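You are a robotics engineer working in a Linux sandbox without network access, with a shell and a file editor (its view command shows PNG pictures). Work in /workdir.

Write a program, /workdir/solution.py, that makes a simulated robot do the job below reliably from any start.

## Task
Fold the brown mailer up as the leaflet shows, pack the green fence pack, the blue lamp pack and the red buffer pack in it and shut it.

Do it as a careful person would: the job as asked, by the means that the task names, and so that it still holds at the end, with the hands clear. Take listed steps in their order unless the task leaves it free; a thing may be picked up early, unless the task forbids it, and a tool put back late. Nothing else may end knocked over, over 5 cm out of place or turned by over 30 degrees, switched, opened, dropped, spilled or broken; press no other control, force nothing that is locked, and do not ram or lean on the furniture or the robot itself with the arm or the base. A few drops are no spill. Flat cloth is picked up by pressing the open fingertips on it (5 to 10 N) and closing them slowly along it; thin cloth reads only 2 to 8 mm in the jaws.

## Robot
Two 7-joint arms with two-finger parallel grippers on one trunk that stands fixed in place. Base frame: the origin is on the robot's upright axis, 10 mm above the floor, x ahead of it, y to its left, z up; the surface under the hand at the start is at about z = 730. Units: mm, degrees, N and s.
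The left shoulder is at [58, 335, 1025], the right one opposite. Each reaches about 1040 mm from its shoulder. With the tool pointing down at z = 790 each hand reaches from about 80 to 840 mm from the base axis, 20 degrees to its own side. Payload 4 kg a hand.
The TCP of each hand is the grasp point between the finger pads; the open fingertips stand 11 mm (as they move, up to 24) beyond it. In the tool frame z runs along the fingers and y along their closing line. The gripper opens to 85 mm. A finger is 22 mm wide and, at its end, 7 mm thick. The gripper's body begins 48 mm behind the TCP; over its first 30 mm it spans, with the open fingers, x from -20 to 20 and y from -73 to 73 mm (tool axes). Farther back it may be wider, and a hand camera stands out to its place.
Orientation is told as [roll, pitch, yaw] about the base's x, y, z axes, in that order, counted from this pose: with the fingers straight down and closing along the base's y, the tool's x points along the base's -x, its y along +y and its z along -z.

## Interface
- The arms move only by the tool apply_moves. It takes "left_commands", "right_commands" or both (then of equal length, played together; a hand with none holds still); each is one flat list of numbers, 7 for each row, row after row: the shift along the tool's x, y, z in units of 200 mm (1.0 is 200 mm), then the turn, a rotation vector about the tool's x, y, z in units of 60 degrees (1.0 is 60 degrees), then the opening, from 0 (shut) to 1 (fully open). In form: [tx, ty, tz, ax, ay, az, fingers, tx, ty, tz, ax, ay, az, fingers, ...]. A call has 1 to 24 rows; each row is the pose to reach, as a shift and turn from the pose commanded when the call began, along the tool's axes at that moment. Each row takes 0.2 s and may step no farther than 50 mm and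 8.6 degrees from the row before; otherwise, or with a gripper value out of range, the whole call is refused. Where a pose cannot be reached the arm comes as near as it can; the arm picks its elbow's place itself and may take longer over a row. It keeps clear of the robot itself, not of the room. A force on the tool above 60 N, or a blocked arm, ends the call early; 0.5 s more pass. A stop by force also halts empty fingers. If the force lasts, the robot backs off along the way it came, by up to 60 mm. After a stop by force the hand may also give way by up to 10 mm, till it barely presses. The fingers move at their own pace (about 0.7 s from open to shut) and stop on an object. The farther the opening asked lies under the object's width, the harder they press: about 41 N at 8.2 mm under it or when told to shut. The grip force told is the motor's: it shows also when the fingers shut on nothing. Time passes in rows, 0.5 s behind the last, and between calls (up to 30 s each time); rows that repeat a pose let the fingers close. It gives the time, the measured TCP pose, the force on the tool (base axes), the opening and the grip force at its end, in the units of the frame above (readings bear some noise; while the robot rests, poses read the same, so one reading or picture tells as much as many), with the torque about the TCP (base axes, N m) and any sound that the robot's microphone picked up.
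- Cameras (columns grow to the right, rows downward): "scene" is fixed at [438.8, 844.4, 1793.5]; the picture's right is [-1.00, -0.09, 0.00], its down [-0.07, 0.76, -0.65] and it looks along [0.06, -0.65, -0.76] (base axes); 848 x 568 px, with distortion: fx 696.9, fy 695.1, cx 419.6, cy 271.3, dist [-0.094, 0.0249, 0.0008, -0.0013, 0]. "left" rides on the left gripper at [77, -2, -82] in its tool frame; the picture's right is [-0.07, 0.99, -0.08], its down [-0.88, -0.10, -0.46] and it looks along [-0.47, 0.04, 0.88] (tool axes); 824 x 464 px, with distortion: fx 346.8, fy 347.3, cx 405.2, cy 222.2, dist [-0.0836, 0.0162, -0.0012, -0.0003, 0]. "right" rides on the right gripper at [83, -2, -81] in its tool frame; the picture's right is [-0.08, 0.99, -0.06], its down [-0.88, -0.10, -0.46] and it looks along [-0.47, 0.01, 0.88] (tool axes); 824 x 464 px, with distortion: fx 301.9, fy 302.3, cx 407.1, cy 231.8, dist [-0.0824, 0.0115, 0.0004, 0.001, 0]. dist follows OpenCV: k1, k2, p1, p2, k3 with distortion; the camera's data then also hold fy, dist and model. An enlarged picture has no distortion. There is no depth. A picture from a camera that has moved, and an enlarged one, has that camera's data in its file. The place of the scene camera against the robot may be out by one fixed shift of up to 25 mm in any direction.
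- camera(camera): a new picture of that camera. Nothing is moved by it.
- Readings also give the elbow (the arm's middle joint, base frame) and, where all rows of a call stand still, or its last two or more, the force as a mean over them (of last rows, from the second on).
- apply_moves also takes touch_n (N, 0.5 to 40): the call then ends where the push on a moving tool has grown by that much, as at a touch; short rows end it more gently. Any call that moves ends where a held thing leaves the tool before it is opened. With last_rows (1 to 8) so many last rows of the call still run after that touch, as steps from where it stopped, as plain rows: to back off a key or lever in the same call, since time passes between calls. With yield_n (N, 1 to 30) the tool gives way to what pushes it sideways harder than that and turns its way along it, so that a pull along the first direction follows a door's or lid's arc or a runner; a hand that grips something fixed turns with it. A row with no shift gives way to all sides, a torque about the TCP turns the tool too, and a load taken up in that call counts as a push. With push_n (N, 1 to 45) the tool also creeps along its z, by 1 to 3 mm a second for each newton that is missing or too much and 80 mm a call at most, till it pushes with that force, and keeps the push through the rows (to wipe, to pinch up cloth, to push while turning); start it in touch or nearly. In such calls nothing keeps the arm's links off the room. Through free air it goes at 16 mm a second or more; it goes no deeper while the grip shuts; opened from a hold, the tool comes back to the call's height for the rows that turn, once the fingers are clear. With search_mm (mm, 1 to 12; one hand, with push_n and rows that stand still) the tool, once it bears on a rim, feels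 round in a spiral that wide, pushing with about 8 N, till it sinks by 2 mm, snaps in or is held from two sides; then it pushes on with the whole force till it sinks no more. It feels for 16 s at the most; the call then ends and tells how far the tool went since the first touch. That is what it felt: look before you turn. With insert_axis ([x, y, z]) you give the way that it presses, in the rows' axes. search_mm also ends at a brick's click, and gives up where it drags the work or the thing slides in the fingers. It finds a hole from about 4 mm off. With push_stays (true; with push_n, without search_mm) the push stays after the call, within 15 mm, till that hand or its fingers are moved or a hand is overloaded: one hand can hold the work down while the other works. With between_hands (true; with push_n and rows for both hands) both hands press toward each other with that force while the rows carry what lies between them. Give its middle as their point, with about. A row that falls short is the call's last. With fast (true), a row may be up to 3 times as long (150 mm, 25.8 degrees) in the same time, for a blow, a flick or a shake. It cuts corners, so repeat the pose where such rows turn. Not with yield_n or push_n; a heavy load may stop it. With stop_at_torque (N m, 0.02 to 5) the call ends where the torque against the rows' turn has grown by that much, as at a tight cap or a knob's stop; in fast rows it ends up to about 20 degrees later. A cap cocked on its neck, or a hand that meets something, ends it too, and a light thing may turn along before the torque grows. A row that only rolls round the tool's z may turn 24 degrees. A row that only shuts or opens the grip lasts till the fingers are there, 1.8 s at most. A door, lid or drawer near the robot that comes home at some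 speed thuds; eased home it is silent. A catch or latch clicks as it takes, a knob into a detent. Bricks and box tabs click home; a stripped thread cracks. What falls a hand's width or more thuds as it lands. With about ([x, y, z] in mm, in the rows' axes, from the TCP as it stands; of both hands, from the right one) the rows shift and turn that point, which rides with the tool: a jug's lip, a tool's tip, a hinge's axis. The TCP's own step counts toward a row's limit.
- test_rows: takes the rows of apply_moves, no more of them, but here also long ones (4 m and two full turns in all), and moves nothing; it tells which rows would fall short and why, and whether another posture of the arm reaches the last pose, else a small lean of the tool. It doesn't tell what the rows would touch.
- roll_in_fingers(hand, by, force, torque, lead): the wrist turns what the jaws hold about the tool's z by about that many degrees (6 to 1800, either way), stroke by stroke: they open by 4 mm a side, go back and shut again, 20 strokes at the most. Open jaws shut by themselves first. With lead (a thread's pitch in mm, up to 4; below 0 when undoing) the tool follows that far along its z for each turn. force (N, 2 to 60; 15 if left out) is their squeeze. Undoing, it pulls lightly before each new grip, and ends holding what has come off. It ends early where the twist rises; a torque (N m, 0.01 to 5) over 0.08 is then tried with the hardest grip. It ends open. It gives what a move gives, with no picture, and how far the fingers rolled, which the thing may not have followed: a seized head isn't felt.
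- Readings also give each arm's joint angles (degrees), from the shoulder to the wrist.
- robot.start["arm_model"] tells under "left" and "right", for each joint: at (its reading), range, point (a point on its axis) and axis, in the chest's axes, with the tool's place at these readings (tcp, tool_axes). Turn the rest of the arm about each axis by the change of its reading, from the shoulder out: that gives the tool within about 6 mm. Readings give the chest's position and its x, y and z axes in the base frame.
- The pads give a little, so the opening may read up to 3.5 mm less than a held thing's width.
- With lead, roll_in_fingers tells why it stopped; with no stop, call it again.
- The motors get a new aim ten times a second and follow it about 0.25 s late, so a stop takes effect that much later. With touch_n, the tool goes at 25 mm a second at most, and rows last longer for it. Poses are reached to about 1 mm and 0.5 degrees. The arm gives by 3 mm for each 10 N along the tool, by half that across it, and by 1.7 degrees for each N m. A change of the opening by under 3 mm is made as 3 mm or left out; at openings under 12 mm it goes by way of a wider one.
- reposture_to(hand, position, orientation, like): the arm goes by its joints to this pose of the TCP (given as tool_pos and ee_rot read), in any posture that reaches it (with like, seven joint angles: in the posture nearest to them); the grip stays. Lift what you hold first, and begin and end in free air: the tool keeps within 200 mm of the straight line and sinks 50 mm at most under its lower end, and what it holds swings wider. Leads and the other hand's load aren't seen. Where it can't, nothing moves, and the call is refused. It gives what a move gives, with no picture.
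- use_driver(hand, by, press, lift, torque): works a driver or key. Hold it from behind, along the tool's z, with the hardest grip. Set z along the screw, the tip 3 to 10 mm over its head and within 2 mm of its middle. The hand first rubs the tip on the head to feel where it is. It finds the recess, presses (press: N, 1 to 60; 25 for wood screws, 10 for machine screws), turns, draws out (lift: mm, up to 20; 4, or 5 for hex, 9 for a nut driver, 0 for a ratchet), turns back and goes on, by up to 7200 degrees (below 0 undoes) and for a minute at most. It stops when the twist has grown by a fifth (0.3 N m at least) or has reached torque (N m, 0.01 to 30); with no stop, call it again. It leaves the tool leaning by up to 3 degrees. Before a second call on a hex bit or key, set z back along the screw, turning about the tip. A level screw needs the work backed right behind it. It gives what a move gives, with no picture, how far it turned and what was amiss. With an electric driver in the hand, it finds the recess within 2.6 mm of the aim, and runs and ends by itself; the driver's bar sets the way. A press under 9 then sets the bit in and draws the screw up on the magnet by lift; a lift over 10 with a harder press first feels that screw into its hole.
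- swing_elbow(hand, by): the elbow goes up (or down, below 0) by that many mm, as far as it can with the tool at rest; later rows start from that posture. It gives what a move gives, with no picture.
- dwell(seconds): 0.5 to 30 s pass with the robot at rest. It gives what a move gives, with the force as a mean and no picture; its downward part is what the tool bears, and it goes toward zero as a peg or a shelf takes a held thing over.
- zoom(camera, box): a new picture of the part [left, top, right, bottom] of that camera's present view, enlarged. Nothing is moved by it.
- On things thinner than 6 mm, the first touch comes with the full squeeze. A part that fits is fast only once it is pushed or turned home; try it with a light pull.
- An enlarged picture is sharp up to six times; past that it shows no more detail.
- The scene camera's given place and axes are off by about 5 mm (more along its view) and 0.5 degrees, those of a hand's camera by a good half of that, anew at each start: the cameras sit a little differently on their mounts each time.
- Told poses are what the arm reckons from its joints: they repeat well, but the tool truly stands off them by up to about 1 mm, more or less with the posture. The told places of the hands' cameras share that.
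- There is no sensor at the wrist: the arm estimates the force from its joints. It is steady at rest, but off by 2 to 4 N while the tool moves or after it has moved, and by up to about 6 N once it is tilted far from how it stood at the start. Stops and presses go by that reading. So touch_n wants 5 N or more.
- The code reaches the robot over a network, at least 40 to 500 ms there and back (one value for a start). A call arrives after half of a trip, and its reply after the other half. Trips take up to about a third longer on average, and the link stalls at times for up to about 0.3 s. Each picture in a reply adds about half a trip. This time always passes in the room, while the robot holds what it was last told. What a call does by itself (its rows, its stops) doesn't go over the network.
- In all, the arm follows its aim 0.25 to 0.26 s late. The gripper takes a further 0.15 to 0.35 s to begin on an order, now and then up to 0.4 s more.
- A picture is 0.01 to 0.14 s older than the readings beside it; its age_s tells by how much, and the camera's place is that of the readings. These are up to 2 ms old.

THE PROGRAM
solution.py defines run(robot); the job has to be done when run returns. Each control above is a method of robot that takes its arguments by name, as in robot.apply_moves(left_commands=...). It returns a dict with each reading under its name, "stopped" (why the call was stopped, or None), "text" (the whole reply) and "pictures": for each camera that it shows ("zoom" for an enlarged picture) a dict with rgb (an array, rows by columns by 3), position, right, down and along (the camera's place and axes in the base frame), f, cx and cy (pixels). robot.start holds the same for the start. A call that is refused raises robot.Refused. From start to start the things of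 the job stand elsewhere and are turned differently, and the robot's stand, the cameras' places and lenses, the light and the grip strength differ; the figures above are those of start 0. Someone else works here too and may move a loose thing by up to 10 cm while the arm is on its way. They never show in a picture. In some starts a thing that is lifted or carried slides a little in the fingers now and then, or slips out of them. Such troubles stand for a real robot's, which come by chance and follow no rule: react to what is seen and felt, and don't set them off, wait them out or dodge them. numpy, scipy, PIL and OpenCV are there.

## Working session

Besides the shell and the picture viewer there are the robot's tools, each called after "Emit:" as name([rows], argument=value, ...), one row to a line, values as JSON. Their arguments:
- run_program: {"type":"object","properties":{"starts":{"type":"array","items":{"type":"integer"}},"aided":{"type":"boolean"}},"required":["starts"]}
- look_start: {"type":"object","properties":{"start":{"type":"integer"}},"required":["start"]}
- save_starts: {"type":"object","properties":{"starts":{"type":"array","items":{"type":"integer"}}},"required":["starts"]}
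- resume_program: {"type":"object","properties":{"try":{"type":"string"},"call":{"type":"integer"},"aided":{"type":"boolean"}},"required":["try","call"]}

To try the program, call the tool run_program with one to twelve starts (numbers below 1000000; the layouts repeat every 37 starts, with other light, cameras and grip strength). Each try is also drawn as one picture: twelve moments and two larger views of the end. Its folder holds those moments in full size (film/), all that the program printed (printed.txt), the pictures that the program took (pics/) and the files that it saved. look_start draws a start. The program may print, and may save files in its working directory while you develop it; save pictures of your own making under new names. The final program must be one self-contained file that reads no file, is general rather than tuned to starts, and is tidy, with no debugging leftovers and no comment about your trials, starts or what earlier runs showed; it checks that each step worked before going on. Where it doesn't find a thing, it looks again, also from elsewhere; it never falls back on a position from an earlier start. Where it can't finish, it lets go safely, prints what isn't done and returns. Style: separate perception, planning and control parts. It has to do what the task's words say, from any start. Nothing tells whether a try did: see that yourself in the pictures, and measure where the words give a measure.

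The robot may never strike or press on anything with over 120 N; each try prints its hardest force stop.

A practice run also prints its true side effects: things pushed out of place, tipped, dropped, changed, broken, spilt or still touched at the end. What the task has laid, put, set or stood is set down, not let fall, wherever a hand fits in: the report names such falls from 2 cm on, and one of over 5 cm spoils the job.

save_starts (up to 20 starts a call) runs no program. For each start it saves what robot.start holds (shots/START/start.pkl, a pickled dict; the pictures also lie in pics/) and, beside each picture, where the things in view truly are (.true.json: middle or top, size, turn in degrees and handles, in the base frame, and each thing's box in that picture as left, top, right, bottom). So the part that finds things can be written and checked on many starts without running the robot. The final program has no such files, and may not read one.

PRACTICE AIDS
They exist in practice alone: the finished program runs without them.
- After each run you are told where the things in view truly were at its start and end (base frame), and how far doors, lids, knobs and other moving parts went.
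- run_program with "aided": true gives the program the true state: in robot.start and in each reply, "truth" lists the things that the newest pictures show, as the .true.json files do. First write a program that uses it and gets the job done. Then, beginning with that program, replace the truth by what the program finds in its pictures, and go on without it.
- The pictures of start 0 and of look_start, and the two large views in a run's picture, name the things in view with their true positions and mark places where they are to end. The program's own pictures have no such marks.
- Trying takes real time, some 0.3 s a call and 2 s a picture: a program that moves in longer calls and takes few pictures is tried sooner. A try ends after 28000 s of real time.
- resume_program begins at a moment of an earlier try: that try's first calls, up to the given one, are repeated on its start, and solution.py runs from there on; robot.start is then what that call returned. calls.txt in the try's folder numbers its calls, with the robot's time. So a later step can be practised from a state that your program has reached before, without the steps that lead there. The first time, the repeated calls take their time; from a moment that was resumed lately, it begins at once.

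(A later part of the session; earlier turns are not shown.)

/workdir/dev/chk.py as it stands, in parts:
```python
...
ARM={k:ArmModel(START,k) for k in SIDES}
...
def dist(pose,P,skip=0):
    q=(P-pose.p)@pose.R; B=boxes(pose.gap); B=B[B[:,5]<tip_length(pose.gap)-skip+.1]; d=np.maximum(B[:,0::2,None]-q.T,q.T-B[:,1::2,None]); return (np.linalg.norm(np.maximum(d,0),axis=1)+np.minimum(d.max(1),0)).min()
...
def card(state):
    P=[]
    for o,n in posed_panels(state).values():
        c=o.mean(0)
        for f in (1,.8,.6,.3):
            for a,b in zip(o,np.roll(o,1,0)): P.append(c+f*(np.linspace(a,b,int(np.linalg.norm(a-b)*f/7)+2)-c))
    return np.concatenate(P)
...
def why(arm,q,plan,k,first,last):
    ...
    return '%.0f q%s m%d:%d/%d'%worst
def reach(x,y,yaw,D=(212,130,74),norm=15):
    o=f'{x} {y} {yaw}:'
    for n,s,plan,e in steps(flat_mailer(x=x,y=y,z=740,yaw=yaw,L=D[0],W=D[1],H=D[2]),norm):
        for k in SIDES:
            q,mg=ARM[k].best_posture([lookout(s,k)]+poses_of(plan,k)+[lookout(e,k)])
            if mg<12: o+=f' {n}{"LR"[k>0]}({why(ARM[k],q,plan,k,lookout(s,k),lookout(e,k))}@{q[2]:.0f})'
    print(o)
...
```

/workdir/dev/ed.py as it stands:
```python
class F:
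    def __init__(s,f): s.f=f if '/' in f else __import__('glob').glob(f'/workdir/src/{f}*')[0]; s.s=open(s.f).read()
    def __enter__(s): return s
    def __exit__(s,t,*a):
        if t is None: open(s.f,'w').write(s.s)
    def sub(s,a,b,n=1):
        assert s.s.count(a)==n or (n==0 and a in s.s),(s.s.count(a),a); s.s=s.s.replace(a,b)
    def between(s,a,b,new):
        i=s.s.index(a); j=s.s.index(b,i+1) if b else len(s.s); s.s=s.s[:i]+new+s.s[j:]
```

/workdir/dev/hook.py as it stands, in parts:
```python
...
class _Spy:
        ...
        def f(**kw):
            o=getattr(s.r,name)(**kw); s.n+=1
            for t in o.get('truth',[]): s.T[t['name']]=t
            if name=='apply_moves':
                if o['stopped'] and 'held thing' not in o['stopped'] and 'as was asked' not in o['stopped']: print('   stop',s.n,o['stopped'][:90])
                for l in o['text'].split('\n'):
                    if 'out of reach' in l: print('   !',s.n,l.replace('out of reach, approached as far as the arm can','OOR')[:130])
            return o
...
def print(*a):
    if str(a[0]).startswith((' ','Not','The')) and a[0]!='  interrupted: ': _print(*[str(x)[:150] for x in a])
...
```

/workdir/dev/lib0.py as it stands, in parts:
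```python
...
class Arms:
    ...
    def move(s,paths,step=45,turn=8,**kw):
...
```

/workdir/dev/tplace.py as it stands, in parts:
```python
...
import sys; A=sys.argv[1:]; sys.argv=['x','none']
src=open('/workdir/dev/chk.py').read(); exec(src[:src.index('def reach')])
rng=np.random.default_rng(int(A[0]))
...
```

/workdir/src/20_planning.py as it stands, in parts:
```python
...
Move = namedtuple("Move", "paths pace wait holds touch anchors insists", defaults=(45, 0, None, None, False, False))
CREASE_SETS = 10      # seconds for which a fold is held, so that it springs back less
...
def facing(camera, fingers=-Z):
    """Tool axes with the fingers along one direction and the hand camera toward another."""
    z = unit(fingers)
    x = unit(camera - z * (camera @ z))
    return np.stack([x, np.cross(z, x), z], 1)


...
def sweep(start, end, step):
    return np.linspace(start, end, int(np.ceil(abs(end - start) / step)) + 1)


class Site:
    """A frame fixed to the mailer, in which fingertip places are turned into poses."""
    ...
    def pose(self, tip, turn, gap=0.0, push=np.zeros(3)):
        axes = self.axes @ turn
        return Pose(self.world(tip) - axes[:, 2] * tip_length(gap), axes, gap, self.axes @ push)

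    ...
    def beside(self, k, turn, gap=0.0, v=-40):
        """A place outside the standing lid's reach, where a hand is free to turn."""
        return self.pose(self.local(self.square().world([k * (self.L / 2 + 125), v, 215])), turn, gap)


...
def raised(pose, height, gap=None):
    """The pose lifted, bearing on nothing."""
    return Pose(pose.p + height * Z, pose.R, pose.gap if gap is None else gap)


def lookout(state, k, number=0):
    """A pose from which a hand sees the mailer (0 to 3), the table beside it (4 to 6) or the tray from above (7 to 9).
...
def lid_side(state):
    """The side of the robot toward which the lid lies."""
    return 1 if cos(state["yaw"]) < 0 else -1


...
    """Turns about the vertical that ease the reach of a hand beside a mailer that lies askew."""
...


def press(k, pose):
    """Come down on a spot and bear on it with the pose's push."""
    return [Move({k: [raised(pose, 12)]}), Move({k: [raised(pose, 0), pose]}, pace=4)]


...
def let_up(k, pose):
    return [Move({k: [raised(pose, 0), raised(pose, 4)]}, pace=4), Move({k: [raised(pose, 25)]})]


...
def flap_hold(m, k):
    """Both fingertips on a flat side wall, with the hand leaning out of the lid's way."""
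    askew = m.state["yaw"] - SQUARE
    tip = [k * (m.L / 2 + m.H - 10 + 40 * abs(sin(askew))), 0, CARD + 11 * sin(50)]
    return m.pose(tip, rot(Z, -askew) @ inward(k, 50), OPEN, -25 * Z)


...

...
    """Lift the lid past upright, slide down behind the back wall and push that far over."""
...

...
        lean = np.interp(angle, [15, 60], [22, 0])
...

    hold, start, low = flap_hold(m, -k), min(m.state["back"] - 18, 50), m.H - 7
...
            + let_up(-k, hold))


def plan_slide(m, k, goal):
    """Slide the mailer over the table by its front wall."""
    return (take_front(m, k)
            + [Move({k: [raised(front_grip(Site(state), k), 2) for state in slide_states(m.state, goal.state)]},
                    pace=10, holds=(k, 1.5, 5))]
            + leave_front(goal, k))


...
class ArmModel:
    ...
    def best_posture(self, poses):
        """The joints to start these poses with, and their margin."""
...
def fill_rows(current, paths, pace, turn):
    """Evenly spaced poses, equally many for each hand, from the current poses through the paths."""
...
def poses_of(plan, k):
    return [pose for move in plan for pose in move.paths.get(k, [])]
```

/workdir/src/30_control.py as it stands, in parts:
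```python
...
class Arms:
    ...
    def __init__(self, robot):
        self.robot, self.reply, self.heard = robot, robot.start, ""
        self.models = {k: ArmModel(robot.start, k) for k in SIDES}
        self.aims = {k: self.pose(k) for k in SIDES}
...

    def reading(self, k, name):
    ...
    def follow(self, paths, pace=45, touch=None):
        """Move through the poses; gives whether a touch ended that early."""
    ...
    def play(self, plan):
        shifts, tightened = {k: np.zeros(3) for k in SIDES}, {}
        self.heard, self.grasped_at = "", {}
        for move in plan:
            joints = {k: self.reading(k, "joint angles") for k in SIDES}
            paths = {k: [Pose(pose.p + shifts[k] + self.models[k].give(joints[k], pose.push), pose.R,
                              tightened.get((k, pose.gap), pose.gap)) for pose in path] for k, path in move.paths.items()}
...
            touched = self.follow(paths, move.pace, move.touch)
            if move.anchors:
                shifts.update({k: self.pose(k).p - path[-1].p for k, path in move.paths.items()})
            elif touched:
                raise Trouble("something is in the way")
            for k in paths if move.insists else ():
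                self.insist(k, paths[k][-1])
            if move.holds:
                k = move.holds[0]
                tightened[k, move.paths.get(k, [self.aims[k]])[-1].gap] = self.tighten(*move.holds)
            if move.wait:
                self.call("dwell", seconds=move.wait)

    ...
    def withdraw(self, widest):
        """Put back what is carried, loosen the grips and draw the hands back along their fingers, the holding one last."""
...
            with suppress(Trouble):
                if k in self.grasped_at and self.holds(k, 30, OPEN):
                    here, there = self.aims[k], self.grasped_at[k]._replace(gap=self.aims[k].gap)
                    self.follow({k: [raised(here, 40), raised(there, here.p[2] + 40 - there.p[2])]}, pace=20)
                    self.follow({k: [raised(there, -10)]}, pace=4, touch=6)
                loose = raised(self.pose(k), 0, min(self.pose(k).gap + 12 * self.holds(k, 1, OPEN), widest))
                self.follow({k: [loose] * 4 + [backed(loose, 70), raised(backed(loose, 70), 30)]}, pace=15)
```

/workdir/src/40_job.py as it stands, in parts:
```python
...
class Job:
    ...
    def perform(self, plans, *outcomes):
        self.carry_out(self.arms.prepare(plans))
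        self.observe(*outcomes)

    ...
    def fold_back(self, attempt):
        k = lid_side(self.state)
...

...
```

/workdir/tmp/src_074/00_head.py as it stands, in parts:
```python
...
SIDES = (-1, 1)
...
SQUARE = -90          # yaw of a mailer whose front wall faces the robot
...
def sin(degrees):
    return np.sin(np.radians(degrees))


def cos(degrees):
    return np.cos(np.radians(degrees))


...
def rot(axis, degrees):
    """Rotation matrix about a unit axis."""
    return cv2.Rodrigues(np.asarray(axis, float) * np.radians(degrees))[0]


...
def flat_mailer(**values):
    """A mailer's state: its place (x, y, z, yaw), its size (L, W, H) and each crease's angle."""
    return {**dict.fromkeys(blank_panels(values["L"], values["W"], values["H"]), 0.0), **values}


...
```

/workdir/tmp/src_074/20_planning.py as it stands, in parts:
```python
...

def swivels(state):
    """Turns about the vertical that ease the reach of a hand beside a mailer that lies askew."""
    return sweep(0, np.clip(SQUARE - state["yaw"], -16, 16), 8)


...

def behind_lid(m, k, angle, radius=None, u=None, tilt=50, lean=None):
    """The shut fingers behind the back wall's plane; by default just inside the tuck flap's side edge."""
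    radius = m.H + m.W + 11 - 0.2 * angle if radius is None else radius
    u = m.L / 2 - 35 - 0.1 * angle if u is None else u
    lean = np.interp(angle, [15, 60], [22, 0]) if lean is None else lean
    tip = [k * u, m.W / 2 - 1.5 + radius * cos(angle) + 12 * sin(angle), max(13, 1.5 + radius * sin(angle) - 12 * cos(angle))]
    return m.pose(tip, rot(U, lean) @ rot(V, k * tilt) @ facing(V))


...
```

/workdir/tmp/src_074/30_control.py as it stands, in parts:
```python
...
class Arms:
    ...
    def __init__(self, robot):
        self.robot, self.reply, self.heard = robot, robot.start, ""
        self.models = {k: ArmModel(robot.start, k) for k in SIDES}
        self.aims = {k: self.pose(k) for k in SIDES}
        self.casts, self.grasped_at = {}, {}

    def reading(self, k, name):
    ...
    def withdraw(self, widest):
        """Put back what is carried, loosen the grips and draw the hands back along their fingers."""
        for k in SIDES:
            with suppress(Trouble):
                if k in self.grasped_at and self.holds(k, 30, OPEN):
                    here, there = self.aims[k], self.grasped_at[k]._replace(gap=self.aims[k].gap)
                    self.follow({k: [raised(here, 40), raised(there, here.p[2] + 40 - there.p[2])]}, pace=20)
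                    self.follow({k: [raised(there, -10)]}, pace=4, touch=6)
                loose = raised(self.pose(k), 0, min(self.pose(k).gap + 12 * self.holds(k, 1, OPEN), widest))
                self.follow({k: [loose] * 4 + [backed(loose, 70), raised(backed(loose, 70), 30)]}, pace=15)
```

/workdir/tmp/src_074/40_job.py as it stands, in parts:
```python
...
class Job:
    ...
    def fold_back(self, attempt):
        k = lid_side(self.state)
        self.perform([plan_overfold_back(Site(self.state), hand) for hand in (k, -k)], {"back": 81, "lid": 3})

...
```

View /workdir/tmp/a.png

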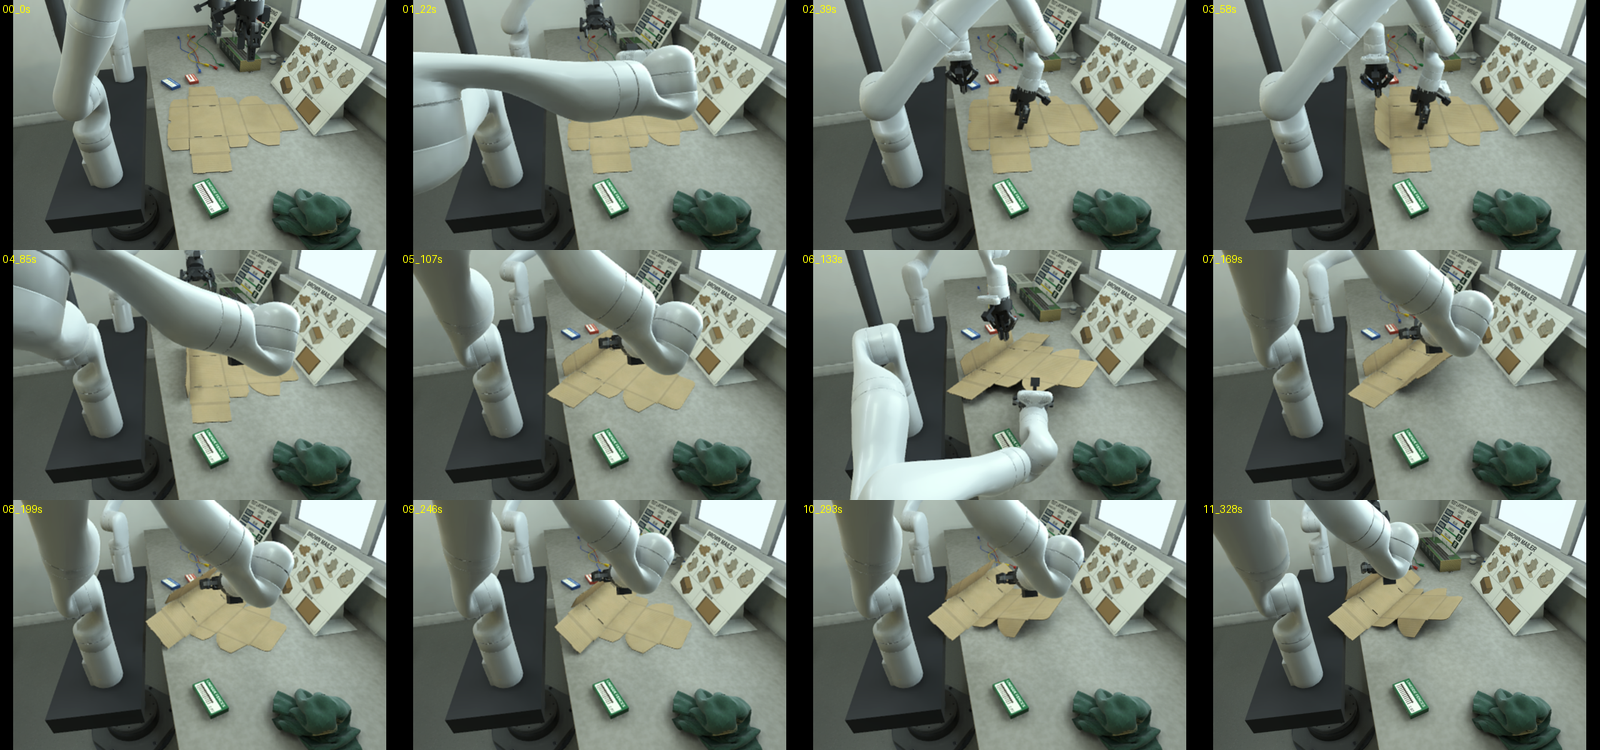

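```bash
cd /workdir && cat > tmp/e.py <<'E'
exec(open('/workdir/dev/ed.py').read())
with F('20') as f:
    f.between('def behind_lid(','def plan_slide(','''def plan_overfold_back(m, k, swivel):
    """Lift the lid past upright, slide down behind the back wall and push that far over."""
    def behind(angle, radius, u, tilt, lean):
        tip = [k * u, m.W / 2 - 1.5 + radius * cos(angle) + 12 * sin(angle), 1.5 + radius * sin(angle) - 12 * cos(angle)]
        turn = rot(Z, swivel * tilt / 50) @ rot(U, lean) @ rot(V, k * tilt) @ facing(V)
        return m.pose([*tip[:2], max(tip[2], 13)], turn)

    def at_tuck(angle, out=0):
        lean = np.interp(angle, [15, 60], [22, 0])
        return behind(angle, m.H + m.W + 11 - 0.2 * angle, m.L / 2 - 35 - 0.1 * angle + out, 50, lean)

    hold, start, low = flap_hold(m, -k), min(m.state["back"] - 18, 50), m.H - 7
    aside = m.beside(k, m.axes.T @ at_tuck(90).R, 0, 120)
    approach = [aside, raised(at_tuck(start, 88), 70), at_tuck(start, 48)]
    way = ([at_tuck(angle) for angle in sweep(start, 100, 10)]
           + [behind(103, low + 120, 50, 45, -15), behind(106, low + 70, 40, 30, -15), behind(110, low, 20, 15, -12)])
    over = [behind(angle, low, 20, 15, -5) for angle in (120, 130, 139, 147)]
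    back = over[-2::-1] + way[:-5:-1] + [at_tuck(angle) for angle in (90, 80, 70)] + [at_tuck(70, 120), aside]
    return (press(-k, hold) + [Move({k: approach + way + over}, wait=CREASE_SETS), Move({k: back})]
            + let_up(-k, hold))


''')
    f.sub('''def swivels(state):''','''def swivels(state, most=16):''')
    f.sub('np.clip(SQUARE - state["yaw"], -16, 16), 8)','np.clip(SQUARE - state["yaw"], -most, most), 8)')
with F('40') as f:
    f.sub('''        self.perform([plan_overfold_back(Site(self.state), hand) for hand in (k, -k)], {"back": 81, "lid": 3})''',
'''        plans = [plan_overfold_back(Site(self.state), k, swivel) for swivel in swivels(self.state, 32)]
        self.perform(plans + [plan_overfold_back(Site(self.state), -k, 0)], {"back": 81, "lid": 3})''')
with F('30') as f:
    f.sub('''        self.casts, self.grasped_at = {}, {}
''','''        self.casts, self.grasped_at, self.working = {}, {}, SIDES[0]
''')
    f.sub('''            touched = self.follow(paths, move.pace, move.touch)
''','''            self.working = next(iter(paths))
            touched = self.follow(paths, move.pace, move.touch)
''')
    f.sub('''draw the hands back along their fingers."""
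        for k in SIDES:''','''draw the hands back along their fingers, the holding one last."""
        for k in (self.working, -self.working):''')
E
python3 tmp/e.py; sed -i 's/plan_overfold_back(Site(s),k)/plan_overfold_back(Site(s),k,0)/' dev/chk.py
cat > tmp/a7.py <<'E'
import sys; sys.argv=['x','none']
src=open('/workdir/dev/chk.py').read(); exec(src[:src.index('def reach')])
for x,y,yaw in ((412,-40,-135),(547,126,-149),(425,-100,-45),(460,100,-135),(440,-24,-120),(490,125,-124),(510,-105,-58),(600,-74,-91),(590,0,-62),(380,-160,-80),(500,0,-90)):
    s=flat_mailer(x=x,y=y,z=738,yaw=yaw,L=222,W=132,H=79,front=82,back=45); k=lid_side(s); o=f'{x} {y} {yaw}:'
    for sw in swivels(s,32):
        p=plan_overfold_back(Site(s),k,sw); a=lookout(s,k); q,mg=ARM[k].best_posture([a]+poses_of(p,k)+[a]); o+=f' {sw:.0f}({why(ARM[k],q,p,k,a,a)})'
        if mg>=8: break
    P=poses_of(p,k); C0,C1=card(s),card({**s,'back':81})
    o+=' clear in %.0f out %.0f'%(min(dist(r,C0) for r in fill_rows({0:a},{0:P[:3]},15,8)[0]),min(dist(r,C1) for r in fill_rows({0:P[-3]},{0:P[-2:]+[a]},15,8)[0]))
    print(o)
E
python3 tmp/a7.py
```

```text
412 -40 -135: 0(-90 qm m3:13/17) 8(-73 qm m3:6/17) 16(-24 qm m3:6/18) 24(4 qm m3:6/17) 32(13 q4 m3:9/19) clear in 7 out 35
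547 126 -149: 0(-19 qm m3:6/18) 8(-13 q5 m2:22/32) 16(-6 qm m2:9/31) 24(-10 qm m3:8/19) 32(8 qe m2:31/32) clear in -3 out 35
425 -100 -45: 0(-9 qm m3:6/18) -8(-8 qm m2:9/30) -16(-21 qm m2:23/30) -24(-35 qm m3:6/18) -32(13 q4 m3:14/18) clear in 7 out 36
460 100 -135: 0(-37 qm m2:9/31) 8(-12 qm m2:9/30) 16(-15 qm m2:9/30) 24(-20 qm m3:6/17) 32(16 qe m2:29/30) clear in 7 out 36
440 -24 -120: 0(-6 qm m3:6/16) 8(13 q4 m2:19/29) clear in 36 out 25
490 125 -124: 0(-48 qm m3:7/16) 8(-22 qm m3:6/16) 16(10 qm m3:6/16) clear in 40 out 29
510 -105 -58: 0(-44 qm m3:6/17) -8(-0 qm m3:6/16) -16(18 qm m3:6/16) clear in 40 out 29
600 -74 -91: 0(-270 qm m2:9/31) 1(-271 qm m2:10/30) clear in 33 out 23
590 0 -62: 0(22 qm m2:21/31) clear in 32 out 23
380 -160 -80: 0(4 qe m2:29/30) -5(12 qm m3:6/15) clear in 34 out 25
500 0 -90: 0(25 qm m2:23/30) clear in 32 out 23
```

```bash
cd /workdir && cat > tmp/e.py <<'E'
exec(open('/workdir/dev/ed.py').read())
with F('20') as f:
    f.sub('rot(Z, swivel * tilt / 50) @','rot(Z, swivel * min(tilt, angle + 5) / 50) @')
E
python3 tmp/e.py; sed -i 's/for sw in swivels(s,32):/for k,sw in [(k,sw) for sw in swivels(s,32)]+[(-k,0),(k,-k*14),(-k,k*14)]:/; s/(500,0,-90))/(600,100,-100),(590,-100,-80),(575,0,-90))/' tmp/a7.py; python3 tmp/a7.py | sed 's/:.* \([-0-9]*([^(]*\)$/ \1/'
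```

```text
412 -40 -135 32(13 q4 m3:9/19) clear in 7 out 35
547 126 -149 32(9 qe m2:31/32) clear in -4 out 35
425 -100 -45 -32(11 q4 m2:8/30) clear in 7 out 36
460 100 -135 32(16 qe m2:29/30) clear in 7 out 36
440 -24 -120 8(13 q4 m2:19/29) clear in 34 out 25
490 125 -124 16(10 qm m3:6/16) clear in 37 out 29
510 -105 -58 -16(18 qm m3:6/16) clear in 37 out 29
600 -74 -91 -14(21 qz m2:11/31) clear in 27 out 18
590 0 -62 0(22 qm m2:21/31) clear in 32 out 23
380 -160 -80 -5(12 qm m3:6/15) clear in 34 out 25
600 100 -100 0(20 qm m3:6/15) clear in 32 out 23
590 -100 -80 0(20 qm m3:6/15) clear in 32 out 23
575 0 -90 0(15 q4 m2:9/30) clear in 32 out 23
```

```bash
cd /workdir && wc -l src/* && sed -n '/^def swivels/,/^def plan_ear/p' src/20_planning* | head -220
```

```text
  138 src/00_head.py
  250 src/10_perception.py
  166 src/11_perception.py
  700 src/20_planning.py
  160 src/30_control.py
  213 src/40_job.py
 1627 total
def swivels(state, most=16):
    """Turns about the vertical that ease the reach of a hand beside a mailer that lies askew."""
    return sweep(0, np.clip(SQUARE - state["yaw"], -most, most), 8)


def press(k, pose):
    """Come down on a spot and bear on it with the pose's push."""
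    return [Move({k: [raised(pose, 12)]}), Move({k: [raised(pose, 0), pose]}, pace=4)]


def feel_for(k, pose):
    """Come down till the fingertips meet a surface that is expected at this pose, and go on from where it really is."""
    return Move({k: [raised(pose, -12), pose]}, pace=2, touch=6, anchors=True)


def let_up(k, pose):
    return [Move({k: [raised(pose, 0), raised(pose, 4)]}, pace=4), Move({k: [raised(pose, 25)]})]


def pinch(k, pose, gap, least, most, anchors=False):
    """Bring the open jaws down astride an upright piece of card and shut them on it."""
    return [Move({k: [backed(pose, 0, gap)]}, pace=20),
            Move({k: [raised(pose, 0)]}, holds=(k, least, most), anchors=anchors)]


def let_go(k, pose, gap, distance):
    return [Move({k: [raised(pose, 0)]}, pace=4), Move({k: [raised(pose, 0, gap)]}),
            Move({k: [backed(pose, distance, gap)]}, pace=25)]


def flap_hold(m, k):
    """Both fingertips on a flat side wall, with the hand leaning out of the lid's way."""
    askew = m.state["yaw"] - SQUARE
    tip = [k * (m.L / 2 + m.H - 10 + 40 * abs(sin(askew))), 0, CARD + 11 * sin(50)]
    return m.pose(tip, rot(Z, -askew) @ inward(k, 50), OPEN, -25 * Z)


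def front_grip(m, k, u=0.0):
    angle, radius = m.state["front"], m.H - 38
    return m.pose([u, -m.W / 2 - radius * cos(angle), 1.5 + radius * sin(angle)], rot(U, 90 - angle) @ inward(k, 0))


def take_front(m, k, u=0.0):
    grip = front_grip(m, k, u)
    return [Move({k: [m.beside(k, inward(k, 20), 40, -90), backed(grip, 70, 40)]})] + pinch(k, grip, 40, 1.5, 5)


def leave_front(m, k, u=0.0):
    return let_go(k, front_grip(m, k, u), 40, 70) + [Move({k: [m.beside(k, inward(k, 20), 40, -90)]})]


def wall_grip(m, k):
    """The jaws astride a finished side wall, holding the tray down."""
    return m.pose([k * (m.L / 2 - 3.5), -25, m.H - 32], rot(U, 22) @ facing(-V), 0, -15 * Z)


def take_wall(m, k):
    grip = wall_grip(m, k)
    return ([Move({k: [m.beside(k, rot(U, 22) @ facing(-V), 30), backed(grip, 70, 30)]})]
            + pinch(k, grip, 30, 6, 14) + [Move({k: [grip]}, pace=4)])


def leave_wall(m, k):
    return let_go(k, wall_grip(m, k), 30, 70) + [Move({k: [m.beside(k, rot(U, 22) @ facing(-V), 30)]})]


def bear_on_wall(m, k):
    """Hold the tray down from outside by a side wall's top, out of the lid's way; and the way to let go."""
    tilt = rot(V, k * 50)
    hold = m.pose(np.array([k * (m.L / 2 - 2), 10, m.H + CARD]) + tilt @ U * k * 15, tilt @ facing(-V), 30, -25 * Z)
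    aside = m.beside(k, tilt @ facing(-V), 30)
    return [Move({k: [aside, backed(raised(hold, 12), 40)]})] + press(k, hold), let_up(k, hold) + [Move({k: [aside]})]


def lift_front_edge(m, k, attempt):
    """Bear on the front wall's cut edge with the back of the shut fingers and carry it up by friction."""
    u, down = [(30, 3), (55, 0), (10, 4), (45, 2)][attempt % 4]
    start = m.state["front"] if m.state["front"] > 4 else 0

    def at(angle, out=0, z=0, push=(0, 0, 0)):
        radius = m.H + out
        return m.pose([k * u, -m.W / 2 - 6.5 - radius * cos(angle), radius * sin(angle) + z - min(start, 2)],
                      inward(k, 0), 0, rot(U, -angle) @ push)

    plan = [Move({k: [at(start, 14, 25)]})]
    if not start:
        plan = [Move({k: [at(0, -18, 12)]}), Move({k: [at(0, -18, CARD, -15 * Z)]}, pace=2, touch=6, anchors=True),
                Move({k: [at(0, -18, 8), at(0, 6, 8)]}, pace=8)]
    meet = [at(start, out, push=-down * Z) for out in (5, 3, 1)] + [at(start, push=17 * V - down * Z)]
    angles = [start + more for more in (0, 2, 5, 9, 14)] + list(sweep(start + 20, 90, 7))
    up = [at(angle, push=(0, 17, 7 * min(1, (angle - start) / 19))) for angle in angles]
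    return plan + [Move({k: meet}, pace=3, anchors=True), Move({k: up}, wait=3),
                   Move({k: [at(83), at(76, 2), at(72, 6), at(72, 20)]}, pace=8), Move({k: [at(40, 30)]})]


def plan_front(m, k, attempt):
    """Raise the front wall and push it far past upright, so that it springs back to about upright."""
    def at(angle, out=0):
        radius, drop = np.interp(angle, [60, 90], [m.H, m.H - 12]), np.interp(angle, [60, 90], [12, 0])
        clear = np.interp(angle, [90, 120], [14, 7]) + out
        return m.pose([k * 58, -m.W / 2 - radius * cos(angle) - clear, 2.5 + radius * sin(angle) - drop], inward(k, 0))

    hold = m.pose([-k * 16, m.W / 2 - 20, 5.5], rot(U, -13) @ facing(V), OPEN, -38 * Z)
    aside = {-k: [m.beside(-k, facing(V), OPEN, 40)], k: [m.beside(k, inward(k, 20), 0, -70)]}
    return ([Move(aside), Move({-k: [raised(hold, 100)], k: [raised(at(35, 12), 60)]})] + press(-k, hold)
            + (lift_front_edge(m, k, attempt) if m.state["front"] < 42 else [])
            + [Move({k: [at(35, 12)] + [at(angle) for angle in sweep(35, 146, 10)]}, wait=CREASE_SETS),
               Move({k: [at(angle) for angle in sweep(135, 70, 13)] + [raised(at(70, 10), 60)]})]
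            + let_up(-k, hold) + [Move({-k: [raised(hold, 110)]}), Move(aside)])


def plan_raise_back(m, k, swivel, attempt):
    """Tilt the blank by its front wall, lay a wing of the lid on the other hand and let that hand lift it."""
    def under_wing(angle, out=0):
        # The fingers lie flat and reach far in, since a wing that is lifted by its edge folds instead of the wall.
        radius, turn = m.H + 0.6 * m.W, rot(Z, -k * np.interp(angle, [25, 72], [swivel, min(swivel, -10)]))
        edge = [k * (m.L / 2 - WING_INSET + m.H - WING_SHORT), m.W / 2 + radius * cos(angle), radius * sin(angle) - 11]
        return m.pose(edge + turn @ [k * (out - 46), 13 * sin(angle), 0], turn @ inward(k, 75))

    tilted = m.turned(rot(V, -k * (17 + attempt)), -k * U * (m.L / 2 + 2 * m.H))
    held, grip = (-k, 1.5, 5), front_grip(m, -k)
    hold = m.pose([0, 5, CARD + 1], rot(U, 7) @ inward(-k, 0), 14, -25 * Z)
    above = backed(hold, m.H + 25)
    return (take_front(m, -k)
            + [Move({-k: [front_grip(tilted, -k)]}, pace=10, holds=held),
               Move({k: [raised(under_wing(21, 65), 90), under_wing(21, 50)]}, holds=held),
               Move({k: [under_wing(21)]}, pace=15, holds=held), Move({-k: [grip]}, pace=10)]
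            + let_go(-k, grip, 40, 60) + [Move({-k: [above]})] + press(-k, hold)
            + [Move({k: [under_wing(angle) for angle in sweep(25, 95, 7)]}, wait=CREASE_SETS),
               Move({k: [under_wing(angle) for angle in sweep(88, 33, 9)] + [under_wing(33, 65), raised(under_wing(33, 100), 120)]})]
            + let_up(-k, hold) + [Move({-k: [above, m.beside(-k, inward(-k, 20), 40)]})])


def plan_overfold_back(m, k, swivel):
    """Lift the lid past upright, slide down behind the back wall and push that far over."""
    def behind(angle, radius, u, tilt, lean):
        tip = [k * u, m.W / 2 - 1.5 + radius * cos(angle) + 12 * sin(angle), 1.5 + radius * sin(angle) - 12 * cos(angle)]
        turn = rot(Z, swivel * min(tilt, angle + 5) / 50) @ rot(U, lean) @ rot(V, k * tilt) @ facing(V)
        return m.pose([*tip[:2], max(tip[2], 13)], turn)

    def at_tuck(angle, out=0):
        lean = np.interp(angle, [15, 60], [22, 0])
        return behind(angle, m.H + m.W + 11 - 0.2 * angle, m.L / 2 - 35 - 0.1 * angle + out, 50, lean)

    hold, start, low = flap_hold(m, -k), min(m.state["back"] - 18, 50), m.H - 7
    aside = m.beside(k, m.axes.T @ at_tuck(90).R, 0, 120)
    approach = [aside, raised(at_tuck(start, 88), 70), at_tuck(start, 48)]
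    way = ([at_tuck(angle) for angle in sweep(start, 100, 10)]
           + [behind(103, low + 120, 50, 45, -15), behind(106, low + 70, 40, 30, -15), behind(110, low, 20, 15, -12)])
    over = [behind(angle, low, 20, 15, -5) for angle in (120, 130, 139, 147)]
    back = over[-2::-1] + way[:-5:-1] + [at_tuck(angle) for angle in (90, 80, 70)] + [at_tuck(70, 120), aside]
    return (press(-k, hold) + [Move({k: approach + way + over}, wait=CREASE_SETS), Move({k: back})]
            + let_up(-k, hold))


def plan_slide(m, k, goal):
    """Slide the mailer over the table by its front wall."""
    return (take_front(m, k)
            + [Move({k: [raised(front_grip(Site(state), k), 2) for state in slide_states(m.state, goal.state)]},
                    pace=10, holds=(k, 1.5, 5))]
            + leave_front(goal, k))


def slide_states(state, goal):
    """The places on the way, on which the shift leads and the turn follows."""
    return [{**state, **{key: state[key] + part * (goal[key] - state[key]) for key, part in
                         (("x", min(1, 2 * share)), ("y", min(1, 3 * share)), ("yaw", share))}}
            for share in np.linspace(0, 1, 13)]


def room_around(state, things):
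    """How far the nearest of these points lies from the floor panel and the low parts of the side walls."""
    u, v = ((things - [state["x"], state["y"]]) @ rot(Z, state["yaw"])[:2, :2]).T
    left, right = (2 * state["H"] + 8 if state[f"{side} outer"] < 25 else 50 for side in HAND.values())
    beyond = np.maximum(u - right, -u - left) - state["L"] / 2
    return np.maximum(beyond, np.abs(v) - state["W"] / 2 - 5).min(initial=100)


def footprint(state):
    """The convex outline of the mailer as seen from above."""
    return cv2.convexHull(np.concatenate([outline[:, :2] for outline, _ in posed_panels(state).values()]).astype(np.float32))


def handier_place(state, table, things):
    """A place square before the robot, within the known table, to which the way is free; None if it gains little."""
    def awkward(one):
        return (3 * abs(one["yaw"] - SQUARE) + max(480 - one["x"], far * (one["x"] - 510), one["x"] - 565, 0)
                + 0.6 * max(abs(one["y"]) - 30, 0))

    def cost(one):
        cramped = np.interp(room_around(one, things), [-30, 10, 35], [75, 15, 0])
        return awkward(one) + cramped + 0.1 * np.hypot(one["x"] - state["x"], one["y"] - state["y"])

    def free(one, room):
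        floor = posed_panels(one)["floor"][0][:, :2].tolist()
        return room_around(one, things) >= room and all(cv2.pointPolygonTest(table, at, True) > -15 for at in floor)

    # While the side walls lie flat there is little room to turn, and the next steps can be done farther away, too.
    needed, far = min(10, room_around(state, things) - 2), 0.3 if state["left outer"] < 25 else 1
    places = sorted(({**state, "x": state["x"] + x, "y": state["y"] + y, "yaw": yaw} for x in range(-100, 141, 20)
                     for y in range(-120, 121, 20) for yaw in sweep(SQUARE, state["yaw"], 6)), key=cost)
    # Only a mailer that is hemmed in at a very awkward place may nudge what lies beside it.
    for gain, room in ((20, needed), (70, needed - 30)):
        for place in places:
            if awkward(place) < awkward(state) - gain and all(free(one, room) for one in slide_states(state, place)[:0:-1]):
                return place
    return None


def plan_ears(m, k, swivel):
```

```bash
cd /workdir && cat tmp/a7.py; grep -n "def " src/20_planning* src/40_job*; sed -n '/def fold_back/,/def square/p' src/40_job*
```

```text
import sys; sys.argv=['x','none']
src=open('/workdir/dev/chk.py').read(); exec(src[:src.index('def reach')])
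for x,y,yaw in ((412,-40,-135),(547,126,-149),(425,-100,-45),(460,100,-135),(440,-24,-120),(490,125,-124),(510,-105,-58),(600,-74,-91),(590,0,-62),(380,-160,-80),(600,100,-100),(590,-100,-80),(575,0,-90)):
    s=flat_mailer(x=x,y=y,z=738,yaw=yaw,L=222,W=132,H=79,front=82,back=45); k=lid_side(s); o=f'{x} {y} {yaw}:'
    for k,sw in [(k,sw) for sw in swivels(s,32)]+[(-k,0),(k,-k*14),(-k,k*14)]:
        p=plan_overfold_back(Site(s),k,sw); a=lookout(s,k); q,mg=ARM[k].best_posture([a]+poses_of(p,k)+[a]); o+=f' {sw:.0f}({why(ARM[k],q,p,k,a,a)})'
        if mg>=8: break
    P=poses_of(p,k); C0,C1=card(s),card({**s,'back':81})
    o+=' clear in %.0f out %.0f'%(min(dist(r,C0) for r in fill_rows({0:a},{0:P[:3]},15,8)[0]),min(dist(r,C1) for r in fill_rows({0:P[-3]},{0:P[-2:]+[a]},15,8)[0]))
    print(o)
src/20_planning.py:19:def facing(camera, fingers=-Z):
src/20_planning.py:26:def inward(k, tilt):
src/20_planning.py:31:def sweep(start, end, step):
src/20_planning.py:38:    def __init__(self, state, origin=None, axes=None):
src/20_planning.py:43:    def changed(self, **values):
src/20_planning.py:46:    def turned(self, turn, about, lift=0.0):
src/20_planning.py:49:    def world(self, points):
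src/20_planning.py:52:    def local(self, points):
src/20_planning.py:55:    def pose(self, tip, turn, gap=0.0, push=np.zeros(3)):
src/20_planning.py:59:    def square(self):
src/20_planning.py:63:    def beside(self, k, turn, gap=0.0, v=-40):
src/20_planning.py:68:def backed(pose, distance, gap=None):
src/20_planning.py:73:def raised(pose, height, gap=None):
src/20_planning.py:78:def lookout(state, k, number=0):
src/20_planning.py:97:def lid_side(state):
src/20_planning.py:102:def swivels(state, most=16):
src/20_planning.py:107:def press(k, pose):
src/20_planning.py:112:def feel_for(k, pose):
src/20_planning.py:117:def let_up(k, pose):
src/20_planning.py:121:def pinch(k, pose, gap, least, most, anchors=False):
src/20_planning.py:127:def let_go(k, pose, gap, distance):
src/20_planning.py:132:def flap_hold(m, k):
src/20_planning.py:139:def front_grip(m, k, u=0.0):
src/20_planning.py:144:def take_front(m, k, u=0.0):
src/20_planning.py:149:def leave_front(m, k, u=0.0):
src/20_planning.py:153:def wall_grip(m, k):
src/20_planning.py:158:def take_wall(m, k):
src/20_planning.py:164:def leave_wall(m, k):
src/20_planning.py:168:def bear_on_wall(m, k):
src/20_planning.py:176:def lift_front_edge(m, k, attempt):
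src/20_planning.py:181:    def at(angle, out=0, z=0, push=(0, 0, 0)):
src/20_planning.py:197:def plan_front(m, k, attempt):
src/20_planning.py:199:    def at(angle, out=0):
src/20_planning.py:213:def plan_raise_back(m, k, swivel, attempt):
src/20_planning.py:215:    def under_wing(angle, out=0):
src/20_planning.py:235:def plan_overfold_back(m, k, swivel):
src/20_planning.py:237:    def behind(angle, radius, u, tilt, lean):
src/20_planning.py:242:    def at_tuck(angle, out=0):
src/20_planning.py:257:def plan_slide(m, k, goal):
src/20_planning.py:265:def slide_states(state, goal):
src/20_planning.py:272:def room_around(state, things):
src/20_planning.py:280:def footprint(state):
src/20_planning.py:285:def handier_place(state, table, things):
src/20_planning.py:287:    def awkward(one):
src/20_planning.py:291:    def cost(one):
src/20_planning.py:295:    def free(one, room):
src/20_planning.py:311:def plan_ears(m, k, swivel):
src/20_planning.py:313:    def root(wall, z):
src/20_planning.py:336:def under_side(m, k, angle, v, turn, out=0):
src/20_planning.py:341:def plan_raise_side(m, k, swivel):
src/20_planning.py:348:    def at(angle, out=0):
src/20_planning.py:361:def to_ears(m, k, grip):
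src/20_planning.py:365:def plan_straighten(m, k, wall):
src/20_planning.py:369:    def at(angle, push=0):
src/20_planning.py:379:def hold_by_ears(m, k):
src/20_planning.py:394:def plan_lock_side(m, k):
src/20_planning.py:398:    def roll(angle, site=m, tilt=0):
src/20_planning.py:403:    def lift(angle, out=0):
src/20_planning.py:406:    def astride(z, gap, lean=5, rock=0):
src/20_planning.py:435:def beyond_wall(m, pack):
src/20_planning.py:440:def lies_in_tray(m, pack):
src/20_planning.py:446:def flat_in_tray(m, pack):
src/20_planning.py:450:def gap_in_tray(m, z, least):
src/20_planning.py:455:def lean_in_tray(m, tip, gap):
src/20_planning.py:457:    def intrusion(lean):
src/20_planning.py:465:def pack_grip(m, k, pack):
src/20_planning.py:481:def over_pack(m, k, pack, height):
src/20_planning.py:486:def plan_pack(m, k, pack, below):
src/20_planning.py:494:    def at_pack(short, opening):
src/20_planning.py:497:    def tray(u, z, opening=gap, lean=0):
src/20_planning.py:524:def plan_centre(m, pack):
src/20_planning.py:531:    def at(share, height, force=0):
src/20_planning.py:541:def lid_site(m):
src/20_planning.py:547:def plan_tuck(m, k):
src/20_planning.py:554:    def at(lid, tuck):
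src/20_planning.py:567:def plan_wing(m, k):
src/20_planning.py:572:    def at(angle, out=0, behind=0):
src/20_planning.py:587:def plan_shut(m, k, attempt):
src/20_planning.py:591:    def astride(lid, tuck, lever, lean, slack=0):
src/20_planning.py:605:    def on_lid(lid, force=0):
src/20_planning.py:627:    def __init__(self, start, k):
src/20_planning.py:634:    def forward(self, joints):
src/20_planning.py:644:    def solve(self, joints, pose, rounds, free=np.ones(7)):
src/20_planning.py:654:    def margin(self, joints, rows):
src/20_planning.py:663:    def give(self, joints, push):
src/20_planning.py:670:    def best_posture(self, poses):
src/20_planning.py:682:def fill_rows(current, paths, pace, turn):
src/20_planning.py:697:def poses_of(plan, k):
src/40_job.py:12:    def __init__(self, robot):
src/40_job.py:19:    def steps(self):
src/40_job.py:21:        def folded(least, *keys):
src/40_job.py:43:    def look_from(self, number, hands=SIDES):
src/40_job.py:47:    def observe(self, *outcomes):
src/40_job.py:56:    def carry_out(self, plan, widest=OPEN):
src/40_job.py:66:    def perform(self, plans, *outcomes):
src/40_job.py:70:    def survey(self, attempt):
src/40_job.py:82:    def fold_front(self, attempt):
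src/40_job.py:86:    def raise_back(self, attempt):
src/40_job.py:92:    def fold_back(self, attempt):
src/40_job.py:97:    def square_up(self, attempt):
src/40_job.py:107:    def fold_ears(self, k, attempt):
src/40_job.py:111:    def raise_side(self, k, attempt):
src/40_job.py:115:    def lock_side(self, attempt):
src/40_job.py:128:    def locate(self, colour):
src/40_job.py:136:    def approach(self, k, colour, pack, height):
src/40_job.py:148:    def reach_for(self, colour, attempt):
src/40_job.py:156:    def stranded(self, colour):
src/40_job.py:167:    def put_in(self, colour, attempt):
src/40_job.py:184:    def fold_tuck(self, attempt):
src/40_job.py:187:    def fold_wing(self, k, attempt):
src/40_job.py:190:    def shut(self, attempt):
src/40_job.py:196:def run(robot):
    def fold_back(self, attempt):
        k = lid_side(self.state)
        plans = [plan_overfold_back(Site(self.state), k, swivel) for swivel in swivels(self.state, 32)]
        self.perform(plans + [plan_overfold_back(Site(self.state), -k, 0)], {"back": 81, "lid": 3})

    def square_up(self, attempt):
```

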